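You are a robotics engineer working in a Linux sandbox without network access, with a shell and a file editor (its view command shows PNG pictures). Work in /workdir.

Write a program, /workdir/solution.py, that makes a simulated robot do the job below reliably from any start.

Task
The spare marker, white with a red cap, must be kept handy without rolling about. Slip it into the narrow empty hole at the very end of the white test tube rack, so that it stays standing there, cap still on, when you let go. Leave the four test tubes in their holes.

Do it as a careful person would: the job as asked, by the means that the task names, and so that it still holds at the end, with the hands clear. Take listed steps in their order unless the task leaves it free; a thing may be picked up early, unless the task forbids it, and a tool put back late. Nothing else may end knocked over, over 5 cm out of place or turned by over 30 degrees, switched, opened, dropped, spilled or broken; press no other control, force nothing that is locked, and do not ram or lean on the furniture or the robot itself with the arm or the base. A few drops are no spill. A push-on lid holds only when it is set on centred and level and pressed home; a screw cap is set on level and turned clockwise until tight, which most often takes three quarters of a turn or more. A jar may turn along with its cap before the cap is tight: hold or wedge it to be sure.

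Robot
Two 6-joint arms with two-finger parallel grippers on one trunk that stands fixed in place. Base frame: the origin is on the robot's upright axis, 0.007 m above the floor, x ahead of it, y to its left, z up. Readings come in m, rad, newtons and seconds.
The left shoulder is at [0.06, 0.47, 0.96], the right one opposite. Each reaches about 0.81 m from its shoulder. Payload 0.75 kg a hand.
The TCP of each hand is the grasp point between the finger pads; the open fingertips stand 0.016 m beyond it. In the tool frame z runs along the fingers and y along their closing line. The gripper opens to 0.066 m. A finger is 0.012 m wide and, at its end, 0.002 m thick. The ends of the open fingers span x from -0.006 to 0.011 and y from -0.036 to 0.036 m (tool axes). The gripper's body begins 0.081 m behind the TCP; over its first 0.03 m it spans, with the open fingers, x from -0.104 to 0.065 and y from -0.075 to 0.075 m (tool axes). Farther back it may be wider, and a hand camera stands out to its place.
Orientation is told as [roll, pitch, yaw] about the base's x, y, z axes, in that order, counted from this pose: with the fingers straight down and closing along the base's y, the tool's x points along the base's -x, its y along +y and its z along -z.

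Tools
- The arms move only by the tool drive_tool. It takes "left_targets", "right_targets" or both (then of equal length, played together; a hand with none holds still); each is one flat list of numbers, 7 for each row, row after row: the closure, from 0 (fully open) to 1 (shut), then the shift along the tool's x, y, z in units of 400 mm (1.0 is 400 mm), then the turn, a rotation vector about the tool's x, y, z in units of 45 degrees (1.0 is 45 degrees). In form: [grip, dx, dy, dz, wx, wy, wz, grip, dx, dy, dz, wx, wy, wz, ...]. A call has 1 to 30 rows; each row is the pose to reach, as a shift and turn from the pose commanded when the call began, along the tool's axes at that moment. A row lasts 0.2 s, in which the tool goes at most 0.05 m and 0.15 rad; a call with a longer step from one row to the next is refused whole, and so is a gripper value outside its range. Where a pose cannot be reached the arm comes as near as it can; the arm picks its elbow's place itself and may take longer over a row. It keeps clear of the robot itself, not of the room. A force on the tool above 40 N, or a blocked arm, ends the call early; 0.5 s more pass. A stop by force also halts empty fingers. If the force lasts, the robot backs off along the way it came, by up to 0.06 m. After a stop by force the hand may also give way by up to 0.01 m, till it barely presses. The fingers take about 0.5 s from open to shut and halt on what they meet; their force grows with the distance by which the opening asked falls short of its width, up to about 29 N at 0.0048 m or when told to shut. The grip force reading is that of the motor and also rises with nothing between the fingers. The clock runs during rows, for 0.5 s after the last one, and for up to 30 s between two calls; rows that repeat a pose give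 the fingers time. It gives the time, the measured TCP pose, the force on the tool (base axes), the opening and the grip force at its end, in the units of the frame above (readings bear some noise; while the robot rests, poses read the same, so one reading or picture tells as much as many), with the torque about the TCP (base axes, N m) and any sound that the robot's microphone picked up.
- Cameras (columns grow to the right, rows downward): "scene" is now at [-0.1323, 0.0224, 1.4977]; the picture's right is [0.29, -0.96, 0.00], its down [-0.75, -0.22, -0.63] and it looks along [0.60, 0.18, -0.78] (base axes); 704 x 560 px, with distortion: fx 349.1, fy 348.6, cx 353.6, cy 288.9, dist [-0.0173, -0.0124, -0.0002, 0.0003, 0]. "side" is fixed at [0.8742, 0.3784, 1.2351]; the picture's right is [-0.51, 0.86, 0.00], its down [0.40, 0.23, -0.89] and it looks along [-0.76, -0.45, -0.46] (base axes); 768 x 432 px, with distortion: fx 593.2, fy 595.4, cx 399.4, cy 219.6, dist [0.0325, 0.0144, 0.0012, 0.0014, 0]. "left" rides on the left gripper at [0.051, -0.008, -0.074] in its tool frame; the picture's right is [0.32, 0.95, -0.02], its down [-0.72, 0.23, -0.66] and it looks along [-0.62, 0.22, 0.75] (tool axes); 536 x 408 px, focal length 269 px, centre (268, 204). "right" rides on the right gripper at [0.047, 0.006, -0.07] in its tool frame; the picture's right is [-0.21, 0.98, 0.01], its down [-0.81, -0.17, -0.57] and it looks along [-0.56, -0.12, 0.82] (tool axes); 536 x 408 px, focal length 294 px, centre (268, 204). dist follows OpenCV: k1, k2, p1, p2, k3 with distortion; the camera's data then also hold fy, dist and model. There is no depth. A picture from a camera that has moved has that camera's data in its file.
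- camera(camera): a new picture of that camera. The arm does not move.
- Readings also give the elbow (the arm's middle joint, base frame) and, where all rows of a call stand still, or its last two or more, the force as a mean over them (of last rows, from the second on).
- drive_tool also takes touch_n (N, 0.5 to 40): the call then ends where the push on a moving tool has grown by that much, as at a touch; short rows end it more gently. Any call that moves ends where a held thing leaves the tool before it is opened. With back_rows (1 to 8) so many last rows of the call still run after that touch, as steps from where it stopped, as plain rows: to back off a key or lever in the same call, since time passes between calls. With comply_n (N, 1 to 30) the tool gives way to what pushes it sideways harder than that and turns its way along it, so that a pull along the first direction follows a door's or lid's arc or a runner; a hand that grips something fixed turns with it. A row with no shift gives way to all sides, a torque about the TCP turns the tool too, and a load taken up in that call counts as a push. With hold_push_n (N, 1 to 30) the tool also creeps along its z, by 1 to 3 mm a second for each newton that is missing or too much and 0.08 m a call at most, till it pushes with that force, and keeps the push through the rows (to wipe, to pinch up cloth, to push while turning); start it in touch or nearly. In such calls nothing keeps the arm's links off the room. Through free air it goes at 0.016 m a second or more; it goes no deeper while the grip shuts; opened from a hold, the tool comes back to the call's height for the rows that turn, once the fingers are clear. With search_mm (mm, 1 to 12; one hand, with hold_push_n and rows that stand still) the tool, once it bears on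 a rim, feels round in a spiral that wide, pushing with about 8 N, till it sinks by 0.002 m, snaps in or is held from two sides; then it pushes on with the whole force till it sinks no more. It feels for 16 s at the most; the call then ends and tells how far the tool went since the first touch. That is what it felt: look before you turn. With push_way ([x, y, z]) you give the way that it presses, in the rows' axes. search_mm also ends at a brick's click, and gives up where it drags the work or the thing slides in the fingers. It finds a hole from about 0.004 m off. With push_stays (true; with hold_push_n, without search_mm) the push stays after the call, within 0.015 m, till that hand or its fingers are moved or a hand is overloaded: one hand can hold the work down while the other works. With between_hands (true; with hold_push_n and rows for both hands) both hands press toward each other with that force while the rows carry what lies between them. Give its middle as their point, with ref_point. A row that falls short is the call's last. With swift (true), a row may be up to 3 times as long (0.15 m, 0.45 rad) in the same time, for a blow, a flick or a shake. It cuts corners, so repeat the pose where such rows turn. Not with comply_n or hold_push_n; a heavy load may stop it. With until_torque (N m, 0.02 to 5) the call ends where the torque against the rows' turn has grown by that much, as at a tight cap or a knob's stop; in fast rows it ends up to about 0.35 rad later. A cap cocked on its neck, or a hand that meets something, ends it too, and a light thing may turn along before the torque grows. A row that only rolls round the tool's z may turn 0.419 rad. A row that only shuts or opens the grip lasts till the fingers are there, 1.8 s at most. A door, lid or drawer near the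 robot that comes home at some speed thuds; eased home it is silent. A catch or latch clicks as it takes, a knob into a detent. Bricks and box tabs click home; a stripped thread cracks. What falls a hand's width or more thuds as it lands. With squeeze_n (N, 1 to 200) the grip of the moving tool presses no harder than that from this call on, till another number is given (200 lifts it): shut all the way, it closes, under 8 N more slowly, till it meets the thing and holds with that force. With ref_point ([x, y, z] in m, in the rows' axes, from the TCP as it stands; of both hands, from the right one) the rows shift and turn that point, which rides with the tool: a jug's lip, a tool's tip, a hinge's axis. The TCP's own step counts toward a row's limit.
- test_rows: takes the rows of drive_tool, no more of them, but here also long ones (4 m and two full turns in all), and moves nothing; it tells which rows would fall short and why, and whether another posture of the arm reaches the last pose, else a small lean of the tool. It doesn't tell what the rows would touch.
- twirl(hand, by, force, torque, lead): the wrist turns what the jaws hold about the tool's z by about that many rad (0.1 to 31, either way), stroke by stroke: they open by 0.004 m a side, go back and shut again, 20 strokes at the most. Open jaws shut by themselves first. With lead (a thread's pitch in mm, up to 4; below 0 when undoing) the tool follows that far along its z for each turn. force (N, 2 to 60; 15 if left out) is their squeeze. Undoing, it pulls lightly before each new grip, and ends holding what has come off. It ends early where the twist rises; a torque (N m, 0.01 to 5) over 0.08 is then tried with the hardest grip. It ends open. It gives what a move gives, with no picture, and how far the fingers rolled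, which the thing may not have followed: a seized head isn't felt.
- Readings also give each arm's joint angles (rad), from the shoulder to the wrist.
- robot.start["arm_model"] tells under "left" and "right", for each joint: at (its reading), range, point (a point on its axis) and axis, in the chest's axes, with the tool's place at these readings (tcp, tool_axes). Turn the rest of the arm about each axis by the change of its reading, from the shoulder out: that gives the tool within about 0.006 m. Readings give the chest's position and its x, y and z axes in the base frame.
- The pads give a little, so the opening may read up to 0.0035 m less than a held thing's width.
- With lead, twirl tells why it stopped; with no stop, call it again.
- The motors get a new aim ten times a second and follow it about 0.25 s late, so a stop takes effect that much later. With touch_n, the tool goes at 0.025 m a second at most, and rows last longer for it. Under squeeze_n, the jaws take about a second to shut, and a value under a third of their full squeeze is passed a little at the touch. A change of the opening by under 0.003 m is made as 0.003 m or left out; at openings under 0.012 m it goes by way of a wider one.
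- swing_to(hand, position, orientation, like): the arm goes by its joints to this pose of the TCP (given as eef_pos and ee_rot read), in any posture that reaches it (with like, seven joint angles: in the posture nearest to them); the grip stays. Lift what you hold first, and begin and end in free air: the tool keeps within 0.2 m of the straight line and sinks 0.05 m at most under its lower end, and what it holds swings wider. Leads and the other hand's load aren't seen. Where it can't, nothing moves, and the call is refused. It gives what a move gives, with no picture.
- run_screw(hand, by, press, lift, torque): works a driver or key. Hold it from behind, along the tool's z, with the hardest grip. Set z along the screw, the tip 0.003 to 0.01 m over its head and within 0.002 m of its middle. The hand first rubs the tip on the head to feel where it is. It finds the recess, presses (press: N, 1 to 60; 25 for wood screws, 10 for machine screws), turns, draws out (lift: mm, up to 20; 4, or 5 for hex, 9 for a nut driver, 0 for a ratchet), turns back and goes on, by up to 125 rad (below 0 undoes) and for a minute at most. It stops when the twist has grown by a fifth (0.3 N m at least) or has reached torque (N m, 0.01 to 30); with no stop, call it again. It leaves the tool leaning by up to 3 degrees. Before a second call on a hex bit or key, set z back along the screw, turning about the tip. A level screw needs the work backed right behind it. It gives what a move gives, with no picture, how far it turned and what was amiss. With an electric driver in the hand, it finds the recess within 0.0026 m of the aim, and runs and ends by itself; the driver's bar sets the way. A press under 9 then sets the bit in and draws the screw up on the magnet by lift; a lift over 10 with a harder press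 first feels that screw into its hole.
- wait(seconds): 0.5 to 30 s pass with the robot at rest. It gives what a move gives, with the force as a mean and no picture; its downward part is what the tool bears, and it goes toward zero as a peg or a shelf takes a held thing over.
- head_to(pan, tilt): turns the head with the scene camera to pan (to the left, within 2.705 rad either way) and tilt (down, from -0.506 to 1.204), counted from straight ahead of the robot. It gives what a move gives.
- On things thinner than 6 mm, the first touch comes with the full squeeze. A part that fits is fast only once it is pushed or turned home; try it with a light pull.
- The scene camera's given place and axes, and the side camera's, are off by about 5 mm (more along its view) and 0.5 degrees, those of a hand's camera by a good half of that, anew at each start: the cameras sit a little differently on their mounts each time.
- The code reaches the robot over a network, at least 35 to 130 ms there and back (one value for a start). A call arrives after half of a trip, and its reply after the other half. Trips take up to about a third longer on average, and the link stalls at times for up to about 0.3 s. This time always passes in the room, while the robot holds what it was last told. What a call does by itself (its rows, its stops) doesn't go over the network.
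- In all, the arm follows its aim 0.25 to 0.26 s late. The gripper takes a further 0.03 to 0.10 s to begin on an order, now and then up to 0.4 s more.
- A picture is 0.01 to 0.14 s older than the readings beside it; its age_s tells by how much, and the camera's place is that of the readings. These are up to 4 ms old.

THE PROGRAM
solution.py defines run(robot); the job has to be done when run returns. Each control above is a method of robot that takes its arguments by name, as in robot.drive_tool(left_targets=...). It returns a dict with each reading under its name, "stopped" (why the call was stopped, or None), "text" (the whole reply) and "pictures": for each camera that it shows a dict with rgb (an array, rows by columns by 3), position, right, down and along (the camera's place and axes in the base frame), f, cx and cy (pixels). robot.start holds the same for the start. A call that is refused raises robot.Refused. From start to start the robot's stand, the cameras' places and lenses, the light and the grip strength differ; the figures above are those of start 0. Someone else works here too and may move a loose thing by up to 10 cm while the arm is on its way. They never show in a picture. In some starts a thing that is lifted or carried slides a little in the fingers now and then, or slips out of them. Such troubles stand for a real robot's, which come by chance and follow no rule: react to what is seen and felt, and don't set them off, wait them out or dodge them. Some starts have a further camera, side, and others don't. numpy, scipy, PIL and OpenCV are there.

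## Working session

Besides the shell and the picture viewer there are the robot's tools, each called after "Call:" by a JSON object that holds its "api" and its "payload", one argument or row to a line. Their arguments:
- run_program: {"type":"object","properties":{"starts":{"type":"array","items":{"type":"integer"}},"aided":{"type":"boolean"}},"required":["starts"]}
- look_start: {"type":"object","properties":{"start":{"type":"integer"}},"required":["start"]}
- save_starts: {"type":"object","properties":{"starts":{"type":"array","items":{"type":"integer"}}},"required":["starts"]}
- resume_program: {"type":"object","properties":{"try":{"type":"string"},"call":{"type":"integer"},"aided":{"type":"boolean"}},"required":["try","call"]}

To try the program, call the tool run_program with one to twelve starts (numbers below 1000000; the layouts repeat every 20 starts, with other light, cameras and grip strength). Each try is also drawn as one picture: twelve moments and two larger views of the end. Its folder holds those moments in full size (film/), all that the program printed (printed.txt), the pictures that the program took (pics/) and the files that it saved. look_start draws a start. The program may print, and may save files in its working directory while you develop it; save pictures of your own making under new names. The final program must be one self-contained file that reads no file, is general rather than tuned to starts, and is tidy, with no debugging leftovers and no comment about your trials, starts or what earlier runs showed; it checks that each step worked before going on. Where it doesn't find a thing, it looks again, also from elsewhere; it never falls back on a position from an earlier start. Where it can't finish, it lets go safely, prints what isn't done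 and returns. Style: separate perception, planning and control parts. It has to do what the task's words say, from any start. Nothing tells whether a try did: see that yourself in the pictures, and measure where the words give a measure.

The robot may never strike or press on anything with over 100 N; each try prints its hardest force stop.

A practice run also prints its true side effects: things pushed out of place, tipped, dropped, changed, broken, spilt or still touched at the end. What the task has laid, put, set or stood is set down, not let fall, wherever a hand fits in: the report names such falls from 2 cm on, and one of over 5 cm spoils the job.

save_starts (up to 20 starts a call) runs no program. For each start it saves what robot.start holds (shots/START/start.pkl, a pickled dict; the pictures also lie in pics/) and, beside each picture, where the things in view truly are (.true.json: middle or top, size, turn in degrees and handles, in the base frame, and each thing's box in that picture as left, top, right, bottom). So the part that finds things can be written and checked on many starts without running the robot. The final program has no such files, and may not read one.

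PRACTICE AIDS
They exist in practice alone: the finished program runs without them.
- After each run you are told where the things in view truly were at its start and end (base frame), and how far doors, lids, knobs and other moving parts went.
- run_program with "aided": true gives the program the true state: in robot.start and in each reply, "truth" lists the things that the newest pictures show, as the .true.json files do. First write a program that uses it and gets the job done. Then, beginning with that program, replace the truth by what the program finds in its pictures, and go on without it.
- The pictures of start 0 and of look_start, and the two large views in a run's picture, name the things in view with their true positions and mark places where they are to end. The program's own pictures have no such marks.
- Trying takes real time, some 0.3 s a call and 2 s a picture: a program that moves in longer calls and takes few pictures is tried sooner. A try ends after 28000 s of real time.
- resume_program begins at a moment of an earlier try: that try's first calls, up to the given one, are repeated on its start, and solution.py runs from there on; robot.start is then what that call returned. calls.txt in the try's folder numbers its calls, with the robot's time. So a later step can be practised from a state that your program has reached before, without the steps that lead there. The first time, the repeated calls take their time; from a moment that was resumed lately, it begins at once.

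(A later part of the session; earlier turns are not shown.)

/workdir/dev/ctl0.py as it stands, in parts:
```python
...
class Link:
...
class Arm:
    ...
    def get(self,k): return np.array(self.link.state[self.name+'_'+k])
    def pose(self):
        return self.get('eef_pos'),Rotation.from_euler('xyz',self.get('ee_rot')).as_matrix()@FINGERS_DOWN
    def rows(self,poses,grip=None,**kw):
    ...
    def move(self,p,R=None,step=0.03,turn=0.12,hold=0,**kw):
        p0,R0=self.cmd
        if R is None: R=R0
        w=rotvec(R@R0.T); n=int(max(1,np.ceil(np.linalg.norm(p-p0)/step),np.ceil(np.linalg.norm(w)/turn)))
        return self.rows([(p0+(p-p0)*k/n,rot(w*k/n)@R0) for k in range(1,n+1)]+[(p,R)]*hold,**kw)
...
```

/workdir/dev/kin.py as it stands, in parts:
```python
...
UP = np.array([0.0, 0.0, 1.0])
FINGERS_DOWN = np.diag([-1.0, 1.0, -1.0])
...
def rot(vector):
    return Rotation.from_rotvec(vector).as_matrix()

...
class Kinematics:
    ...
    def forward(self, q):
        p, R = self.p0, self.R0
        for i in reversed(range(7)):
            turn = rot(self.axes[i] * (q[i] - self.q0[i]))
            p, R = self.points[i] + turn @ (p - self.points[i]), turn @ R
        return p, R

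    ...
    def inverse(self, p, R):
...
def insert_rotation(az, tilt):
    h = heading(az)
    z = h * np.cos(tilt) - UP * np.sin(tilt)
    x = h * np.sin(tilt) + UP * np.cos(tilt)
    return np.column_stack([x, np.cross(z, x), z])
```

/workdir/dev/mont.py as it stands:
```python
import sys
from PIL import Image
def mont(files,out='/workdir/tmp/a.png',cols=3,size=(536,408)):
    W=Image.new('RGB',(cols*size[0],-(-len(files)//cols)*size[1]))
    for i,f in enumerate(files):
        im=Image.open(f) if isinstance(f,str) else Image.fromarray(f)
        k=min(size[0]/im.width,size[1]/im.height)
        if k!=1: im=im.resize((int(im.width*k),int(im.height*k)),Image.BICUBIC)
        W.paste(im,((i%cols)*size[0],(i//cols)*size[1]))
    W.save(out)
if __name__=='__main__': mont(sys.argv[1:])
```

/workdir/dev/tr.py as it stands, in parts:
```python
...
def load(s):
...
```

View /workdir/tmp/a.png

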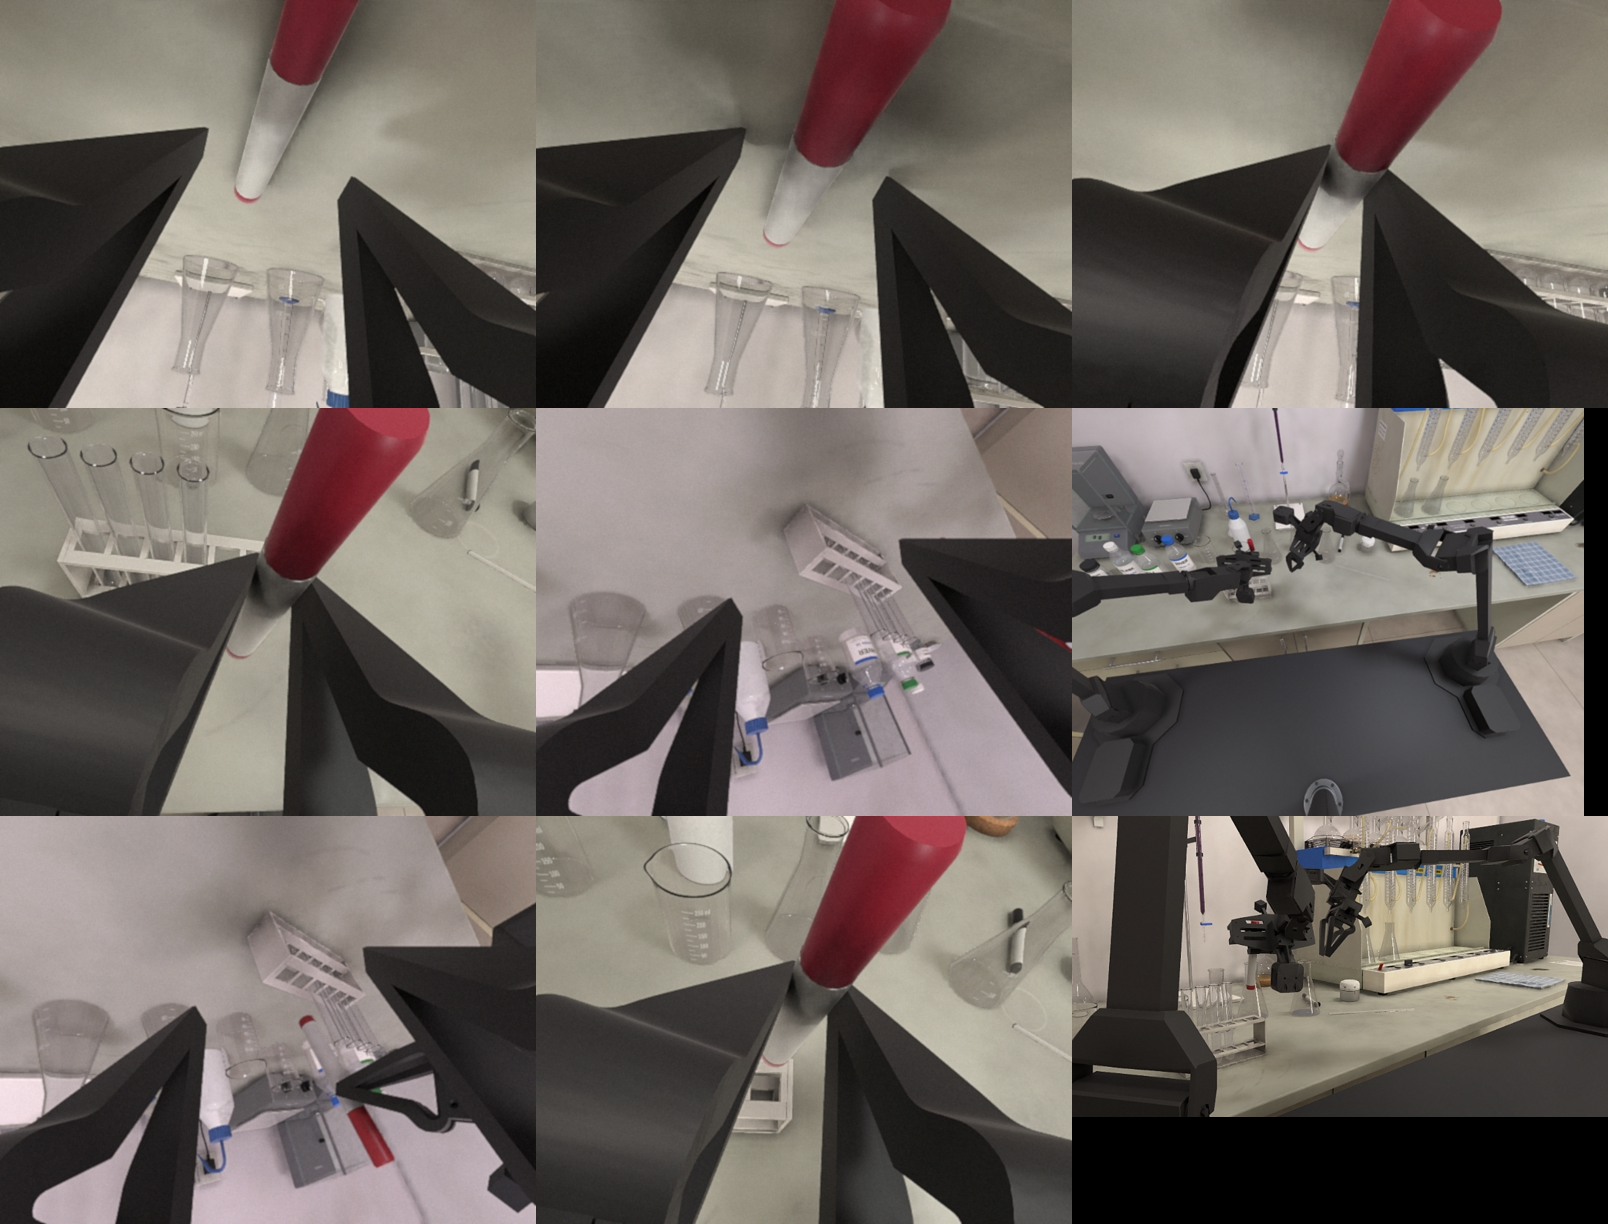

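```bash
cd /workdir/dev && cat > exp3.py <<'E'
LO=np.array([-2,-6,0,-1,-2,0,0])*1e-3; HI=np.array([2,20,0,8,2,6,3])*1e-3
def near(A,P):
    q=A.get('joint angles'); return min(A.K.inverse(*P),key=lambda x:np.abs(x-q).sum())
def nudge(A,p,R,comp,gain=1.0):
    q,qt,qc=near(A,A.pose()),near(A,(p,R)),near(A,A.cmd)
    lag=q-qc; dq=(qt-q)
    want=np.where(dq>0.002,np.minimum(lag,LO),np.where(dq<-0.002,np.maximum(lag,HI),lag)) if comp else lag
    (p0,R0),(p1,R1)=A.K.forward(qc),A.K.forward(q+gain*dq-want)
    A.move(A.cmd[0]+p1-p0,R1@R0.T@A.cmd[1])
    q2=near(A,A.pose())
    REC.append((A.name,q2-q,q2-near(A,A.cmd),dq))
REC=[]
def run(robot):
    L=Link(robot); rng=np.random.default_rng(0); out={}
    arms={h:Arm(L,h) for h in('left','right')}
    for A in arms.values(): A.report=lambda r:(print(r['stopped']) if r['stopped'] else None)
    tail=np.array([-0.077,0,0.05])
    def err(A,p,R):
        pm,Rm=A.pose(); return (pm+Rm@tail-p-R@tail)*1e3
    arms['right'].move(np.array([0.3,-0.3,1.1]))
    for h,az,P in(('left',-10,[0.44,0.12,1.13]),('right',30,[0.42,0.02,1.13])):
        A=arms[h]; R=insert_rotation(np.radians(az),np.radians(28)); P=np.array(P)
        P=A.K.shoulder+rot(UP*(-0.35 if h=='left' else 0.2))@(P-A.K.shoulder)-UP*0.08; R=rot(UP*(-0.35 if h=='left' else 0.2))@R
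        A.move(A.cmd[0]*[1,1,0]+UP*1.13-[0.04,0,0]); q0=near(A,A.cmd); q1=[q for q in A.K.inverse(P+UP*0.1,R) if q[5]>0][0]
        path=[A.K.forward(q0+(q1-q0)*k/40) for k in range(0,41)]
        A.rows(path); A.move(P,R)
        for comp,gain in((0,1),(1,1),(1,0.7)):
            E=[]
            for t in range(8):
                p=P+np.r_[rng.uniform(-.004,.004,2),-0.002*t]; Rt=rot(rng.uniform(-.015,.015,3))@R; e=[]
                for k in range(4): nudge(A,p,Rt,comp,gain); e.append(err(A,p,Rt))
                E.append(e)
            E=np.array(E); print(h,comp,gain,'lat rms',np.sqrt((E[...,:2]**2).sum(-1).mean(0)).round(2),'z',np.sqrt((E[1:,:,2]**2).mean(0)).round(1))
        for step in(0.004,0.01):
            A.move(P+UP*0.03,R)
            for k in range(4): nudge(A,P,R,1)
            e=[]
            for k in range(1,int(0.07/step)+1):
                nudge(A,P-UP*step*k,R,1); e.append(err(A,P-UP*step*k,R))
            e=np.array(e); print(h,'descent',step,np.hypot(e[:,0],e[:,1]).round(1),'z',e[:,2].std().round(1))
        A.move(*path[-1]); A.rows(path[::-1])
        if h=='left': A.move(np.array([0.3,0.35,1.12]))
    pickle.dump(REC,open('rec.pkl','wb'))
E
cat kin.py ctl0.py exp3.py > ../solution.py
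cat > mounts.py <<'E'
from kin import *; import pickle,glob
o=[]
for f in glob.glob('../shots/*/start.pkl'):
    st=pickle.load(open(f,'rb'))
    for h in('left','right'):
        p=np.array(st[h+'_eef_pos']); R=Rotation.from_euler('xyz',st[h+'_ee_rot']).as_matrix()@FINGERS_DOWN
        c=st['pictures'][h]; a=R.T@c['along']
        o.append([*(R.T@(c['position']-p)*1e3),np.degrees(np.arctan2(-a[0],a[2])),np.degrees(np.arcsin(a[1])),c['f'],'dist' in c])
np.set_printoptions(precision=1,suppress=True); print(np.percentile(np.array(o),[0,10,50,90,100],axis=0))
E
python3 mounts.py
```

```text
[[ 44.8 -18.9 -75.1  30.7 -12.8 243.8   0. ]
 [ 46.2 -17.7 -74.1  33.1 -10.5 251.7   0. ]
 [ 51.   -0.8 -71.   36.3   0.4 270.1   0. ]
 [ 55.1  15.3 -69.6  39.5  11.3 300.4   0. ]
 [ 56.1  19.6 -67.9  40.5  12.8 307.2   0. ]]
```

Call:
{"api": "run_program", "payload": {
  "starts": [2,3,4],
  "aided": true
}}

```text
start 2: the program ran to its end; ended at 258 s after 276 calls; force stops 0; side effects: none; picture: runs/005_start2/film.png
truly, at the start (base frame, m): marker middle [0.345, -0.052, 0.806], turned -83.0 degrees; sixth rack hole top [0.428, 0.097, 0.803], turned -91.0 degrees; test tube middle [0.429, 0.149, 0.878], turned -91.0 degrees; test tube middle [0.43, 0.175, 0.878], turned -91.0 degrees; test tube middle [0.431, 0.201, 0.878], turned -91.0 degrees; test tube middle [0.431, 0.227, 0.878], turned -91.0 degrees; marker cap middle [0.293, -0.058, 0.806], turned -83.0 degrees; test tube rack middle [0.43, 0.162, 0.836], turned -91.0 degrees; conical flask middle [0.585, 0.141, 0.871], turned -20.0 degrees; lab beaker middle [0.556, 0.261, 0.846], turned -138.0 degrees; stirring rod middle [0.587, -0.199, 0.802], turned -67.0 degrees; conical flask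 middle [0.643, -0.04, 0.871], turned -86.0 degrees; conical flask middle [0.694, -0.139, 0.871], turned -52.0 degrees; bottle cap middle [0.598, 0.452, 0.952], turned -67.0 degrees
truly, at the end (base frame, m): marker middle [0.345, -0.052, 0.806], turned -83.0 degrees; sixth rack hole top [0.428, 0.097, 0.803], turned -91.0 degrees; test tube middle [0.431, 0.227, 0.878], turned -91.0 degrees; test tube middle [0.431, 0.201, 0.878], turned -91.0 degrees; test tube middle [0.43, 0.175, 0.878], turned -91.0 degrees; test tube middle [0.429, 0.149, 0.878], turned -91.0 degrees; bottle cap middle [0.598, 0.452, 0.952], turned -67.0 degrees; bottle cap middle [0.546, 0.547, 0.952], turned -91.0 degrees; test tube rack middle [0.43, 0.162, 0.836], turned -91.0 degrees; lab beaker middle [0.556, 0.261, 0.846], turned -138.0 degrees; marker cap middle [0.293, -0.058, 0.806], turned -83.0 degrees; sample bottle middle [0.598, 0.452, 0.878], turned -67.0 degrees; sample bottle middle [0.546, 0.547, 0.878], turned -91.0 degrees; bottle cap middle [0.564, 0.65, 0.952], turned -73.0 degrees; conical flask middle [0.585, 0.141, 0.871], turned -20.0 degrees
left 0 1 lat rms [2.87 0.95 1.45 1.36] z [5.2 5.7 1.9 1.2]
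left 1 1 lat rms [2.16 1.54 1.31 1.74] z [2.1 1.4 1.  1. ]
left 1 0.7 lat rms [2.46 1.35 1.18 0.91] z [2.9 1.1 0.8 1. ]
left descent 0.004 [3.2 0.1 0.8 0.9 0.2 1.7 2.6 1.3 0.4 1.5 1.5 1.2 0.6 1.2 1.8 1.  1.1] z 1.5
left descent 0.01 [1.3 1.7 2.2 0.9 2.  1.6 1. ] z 1.0
right 0 1 lat rms [3.19 1.68 1.42 1.4 ] z [2.5 4.2 4.7 2.9]
right 1 1 lat rms [1.27 1.19 1.58 1.63] z [3.2 1.1 0.7 1.2]
right 1 0.7 lat rms [3.17 1.17 1.41 1.39] z [4.1 1.7 1.2 1.4]
right descent 0.004 [0.9 0.4 0.4 0.5 1.3 1.6 1.  0.9 0.5 1.1 0.7 0.4 0.3 0.7 0.7 0.8 0.7] z 1.6
right descent 0.01 [2.4 2.2 0.7 1.4 1.  1.6 1.8] z 2.2

start 3: the program ran to its end; ended at 266 s after 276 calls; force stops 0; side effects: none; picture: runs/005_start3/film.png
truly, at the start (base frame, m): marker middle [0.343, -0.03, 0.811], turned -88.0 degrees; sixth rack hole top [0.483, 0.113, 0.808], turned -79.0 degrees; marker cap middle [0.291, -0.032, 0.811], turned -88.0 degrees; test tube middle [0.468, 0.19, 0.883], turned -79.0 degrees; test tube middle [0.463, 0.215, 0.883], turned -79.0 degrees; test tube middle [0.473, 0.164, 0.883], turned -79.0 degrees; test tube middle [0.458, 0.241, 0.883], turned -79.0 degrees; stirring rod middle [0.543, -0.177, 0.807], turned -69.0 degrees; conical flask middle [0.576, 0.066, 0.876], turned -62.0 degrees; conical flask middle [0.618, -0.146, 0.876], turned -113.0 degrees; test tube rack middle [0.471, 0.177, 0.841], turned -79.0 degrees; conical flask middle [0.718, -0.041, 0.876], turned -21.0 degrees; lab beaker middle [0.607, 0.33, 0.851], turned -44.0 degrees
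truly, at the end (base frame, m): marker middle [0.343, -0.03, 0.811], turned -88.0 degrees; sixth rack hole top [0.483, 0.113, 0.808], turned -79.0 degrees; test tube middle [0.458, 0.241, 0.883], turned -79.0 degrees; test tube middle [0.463, 0.215, 0.883], turned -79.0 degrees; test tube middle [0.468, 0.19, 0.883], turned -79.0 degrees; test tube middle [0.473, 0.164, 0.883], turned -79.0 degrees; test tube rack middle [0.471, 0.177, 0.841], turned -79.0 degrees; bottle cap middle [0.621, 0.454, 0.957], turned -27.0 degrees; bottle cap middle [0.596, 0.549, 0.957], turned -96.0 degrees; lab beaker middle [0.607, 0.33, 0.851], turned -44.0 degrees; marker cap middle [0.291, -0.032, 0.811], turned -88.0 degrees; sample bottle middle [0.621, 0.455, 0.883], turned -27.0 degrees; sample bottle middle [0.596, 0.549, 0.883], turned -96.0 degrees; stirring rod middle [0.543, -0.177, 0.807], turned -69.0 degrees
left 0 1 lat rms [2.67 0.96 1.24 1.6 ] z [5.8 5.2 2.9 1.5]
left 1 1 lat rms [1.27 1.27 1.14 0.74] z [1.8 0.6 0.6 0.9]
left 1 0.7 lat rms [1.95 1.44 1.06 1.49] z [3.3 2.6 1.1 0.8]
left descent 0.004 [1.4 0.6 0.8 0.4 2.  1.1 1.1 0.9 1.  0.5 0.8 1.5 0.  1.1 1.  1.1 0.4] z 1.3
left descent 0.01 [1.8 0.7 0.5 1.  0.5 0.9 0.4] z 1.9
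right 0 1 lat rms [2.45 0.78 1.03 1.67] z [2.4 4.4 4.2 2.4]
right 1 1 lat rms [1.5  1.27 1.5  1.39] z [3.1 1.4 1.8 1.7]
right 1 0.7 lat rms [2.51 0.87 0.87 1.31] z [2.4 1.2 0.8 0.8]
right descent 0.004 [1.8 2.  1.7 1.3 0.9 0.6 1.3 2.3 1.2 0.4 0.3 0.4 0.8 1.5 1.6 1.  1.9] z 0.8
right descent 0.01 [1.6 0.5 1.1 0.4 1.  1.1 1.6] z 2.0

start 4: the program ran to its end; ended at 254 s after 276 calls; force stops 0; side effects: none; picture: runs/005_start4/film.png
truly, at the start (base frame, m): marker middle [0.374, 0.0, 0.817], turned -87.0 degrees; sixth rack hole top [0.485, 0.152, 0.814], turned -101.0 degrees; test tube middle [0.495, 0.203, 0.889], turned -101.0 degrees; test tube middle [0.5, 0.228, 0.889], turned -101.0 degrees; test tube middle [0.505, 0.254, 0.889], turned -101.0 degrees; test tube middle [0.51, 0.279, 0.889], turned -101.0 degrees; marker cap middle [0.322, -0.002, 0.817], turned -87.0 degrees; test tube rack middle [0.498, 0.215, 0.847], turned -101.0 degrees; lab beaker middle [0.623, 0.296, 0.857], turned -84.0 degrees; stirring rod middle [0.628, -0.236, 0.813], turned -78.0 degrees; conical flask middle [0.684, 0.147, 0.882], turned -129.0 degrees; conical flask middle [0.71, -0.096, 0.882], turned -139.0 degrees; bottle cap middle [0.662, 0.479, 0.963], turned -91.0 degrees; lab beaker middle [0.726, 0.323, 0.857], turned 37.0 degrees; sample bottle middle [0.662, 0.479, 0.889], turned -91.0 degrees; conical flask middle [0.725, 0.035, 0.882], turned -104.0 degrees
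truly, at the end (base frame, m): marker middle [0.374, 0.0, 0.817], turned -87.0 degrees; sixth rack hole top [0.485, 0.152, 0.814], turned -101.0 degrees; test tube middle [0.51, 0.279, 0.889], turned -101.0 degrees; test tube middle [0.505, 0.254, 0.889], turned -101.0 degrees; test tube middle [0.5, 0.228, 0.889], turned -101.0 degrees; test tube middle [0.495, 0.203, 0.889], turned -101.0 degrees; test tube rack middle [0.498, 0.215, 0.847], turned -101.0 degrees; bottle cap middle [0.662, 0.479, 0.963], turned -91.0 degrees; bottle cap middle [0.616, 0.584, 0.963], turned -95.0 degrees; lab beaker middle [0.623, 0.296, 0.857], turned -84.0 degrees; marker cap middle [0.322, -0.002, 0.817], turned -87.0 degrees
left 0 1 lat rms [2.48 1.31 1.09 1.07] z [5.5 5.9 3.  0.9]
left 1 1 lat rms [1.46 1.76 1.74 2.36] z [1.5 0.9 1.1 0.9]
left 1 0.7 lat rms [2.33 1.31 0.73 1.07] z [2.8 1.2 0.8 0.7]
left descent 0.004 [1.2 0.6 0.6 0.3 1.4 1.4 1.6 0.6 0.5 0.8 0.8 0.7 0.4 0.4 1.6 2.  0.5] z 0.8
left descent 0.01 [1.4 0.3 1.9 1.4 2.6 0.5 0.9] z 1.0
right 0 1 lat rms [3.06 0.92 1.26 1.59] z [3.5 4.1 3.9 2.9]
right 1 1 lat rms [1.42 1.74 1.37 1.22] z [3.6 1.8 1.5 0.9]
right 1 0.7 lat rms [2.13 1.33 0.74 1.12] z [3.3 1.3 0.6 1. ]
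right descent 0.004 [1.3 1.5 0.7 0.7 0.6 0.5 1.5 2.  1.6 0.2 0.5 1.8 0.9 0.8 1.2 0.8 1.9] z 1.0
right descent 0.01 [1.2 0.9 1.4 1.6 0.9 1.6 0.8] z 1.8
```

```bash
cd /workdir/dev; python3 -c "
import pickle,numpy as np
for s in (2,3,4):
    R=pickle.load(open(f'../runs/005_start{s}/rec.pkl','rb'))
    for h in('left','right'):
        mv=np.array([r[1] for r in R if r[0]==h])*1e3; lag=np.array([r[2] for r in R if r[0]==h])*1e3
        print(s,h[0],' | '.join(f'{np.median(lag[mv[:,j]>2.5,j]):5.1f}({lag[mv[:,j]>2.5,j].std():.1f}) {np.median(lag[mv[:,j]<-2.5,j]):5.1f}({lag[mv[:,j]<-2.5,j].std():.1f})' for j in (0,1,3,4,5,6)))
"
python3 -c "
from PIL import Image
from mont import mont
import numpy as np
a=np.array(Image.open('../runs/002_start0/pics/049_left.png'))[::-1,::-1]
b=np.array(Image.open('../shots/18/pics/000_side.png'))
import json
t=[t for t in json.load(open('../shots/18/pics/000_side.true.json'))['things'] if t['name']=='marker'][0]['box']
c=np.array(Image.open('../runs/003_start1/pics/028_right.png'))[::-1,::-1]
mont([a[110:310,130:370].copy(),b[t[1]-50:t[1]+70,t[0]-20:t[2]+10].copy(),c[150:320,140:320].copy()],size=(600,500))
"
```

```text
2 l   0.1(1.4)   5.1(1.8) |  -9.2(2.2)  25.2(2.0) |  -6.5(3.3)  10.9(3.2) | -13.6(5.4)  -7.5(5.8) |   1.2(3.0)   8.1(3.0) |   5.5(6.4)  10.9(6.0)
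2 r  -0.0(2.2)   5.4(1.5) | -14.3(2.4)  27.2(2.4) |  -2.8(4.0)  11.4(3.7) | -13.3(6.8)  -8.9(7.1) |   3.3(2.9)   6.8(3.2) |   3.7(7.9)  10.5(6.9)
3 l  -0.1(1.7)   6.2(2.1) |  -9.8(1.9)  28.2(1.9) |  -6.5(3.0)   8.9(3.4) |  -7.1(4.9)  -1.4(6.9) |   2.8(3.4)   9.8(3.9) |   0.4(7.4)   4.9(4.8)
3 r  -0.5(1.4)   4.5(2.2) | -13.2(1.8)  27.4(2.1) |  -2.8(4.7)   9.9(6.4) | -11.6(6.8)  -6.8(7.1) |   2.8(3.6)   7.0(4.2) |   4.3(8.4)   7.7(6.6)
4 l   1.9(1.3)   6.1(1.1) |  -8.0(1.8)  29.4(1.9) |  -5.3(3.3)   7.6(3.1) | -13.5(6.2)  -4.4(6.5) |   3.4(4.3)  12.5(3.5) |   1.0(6.0)   8.6(6.0)
4 r   0.2(1.6)   4.8(1.3) | -11.3(1.5)  30.4(1.6) |  -5.2(2.5)  10.0(4.4) | -10.9(6.7)  -4.4(7.4) |   3.3(4.2)   7.3(3.4) |   2.0(8.3)   5.0(6.2)
```

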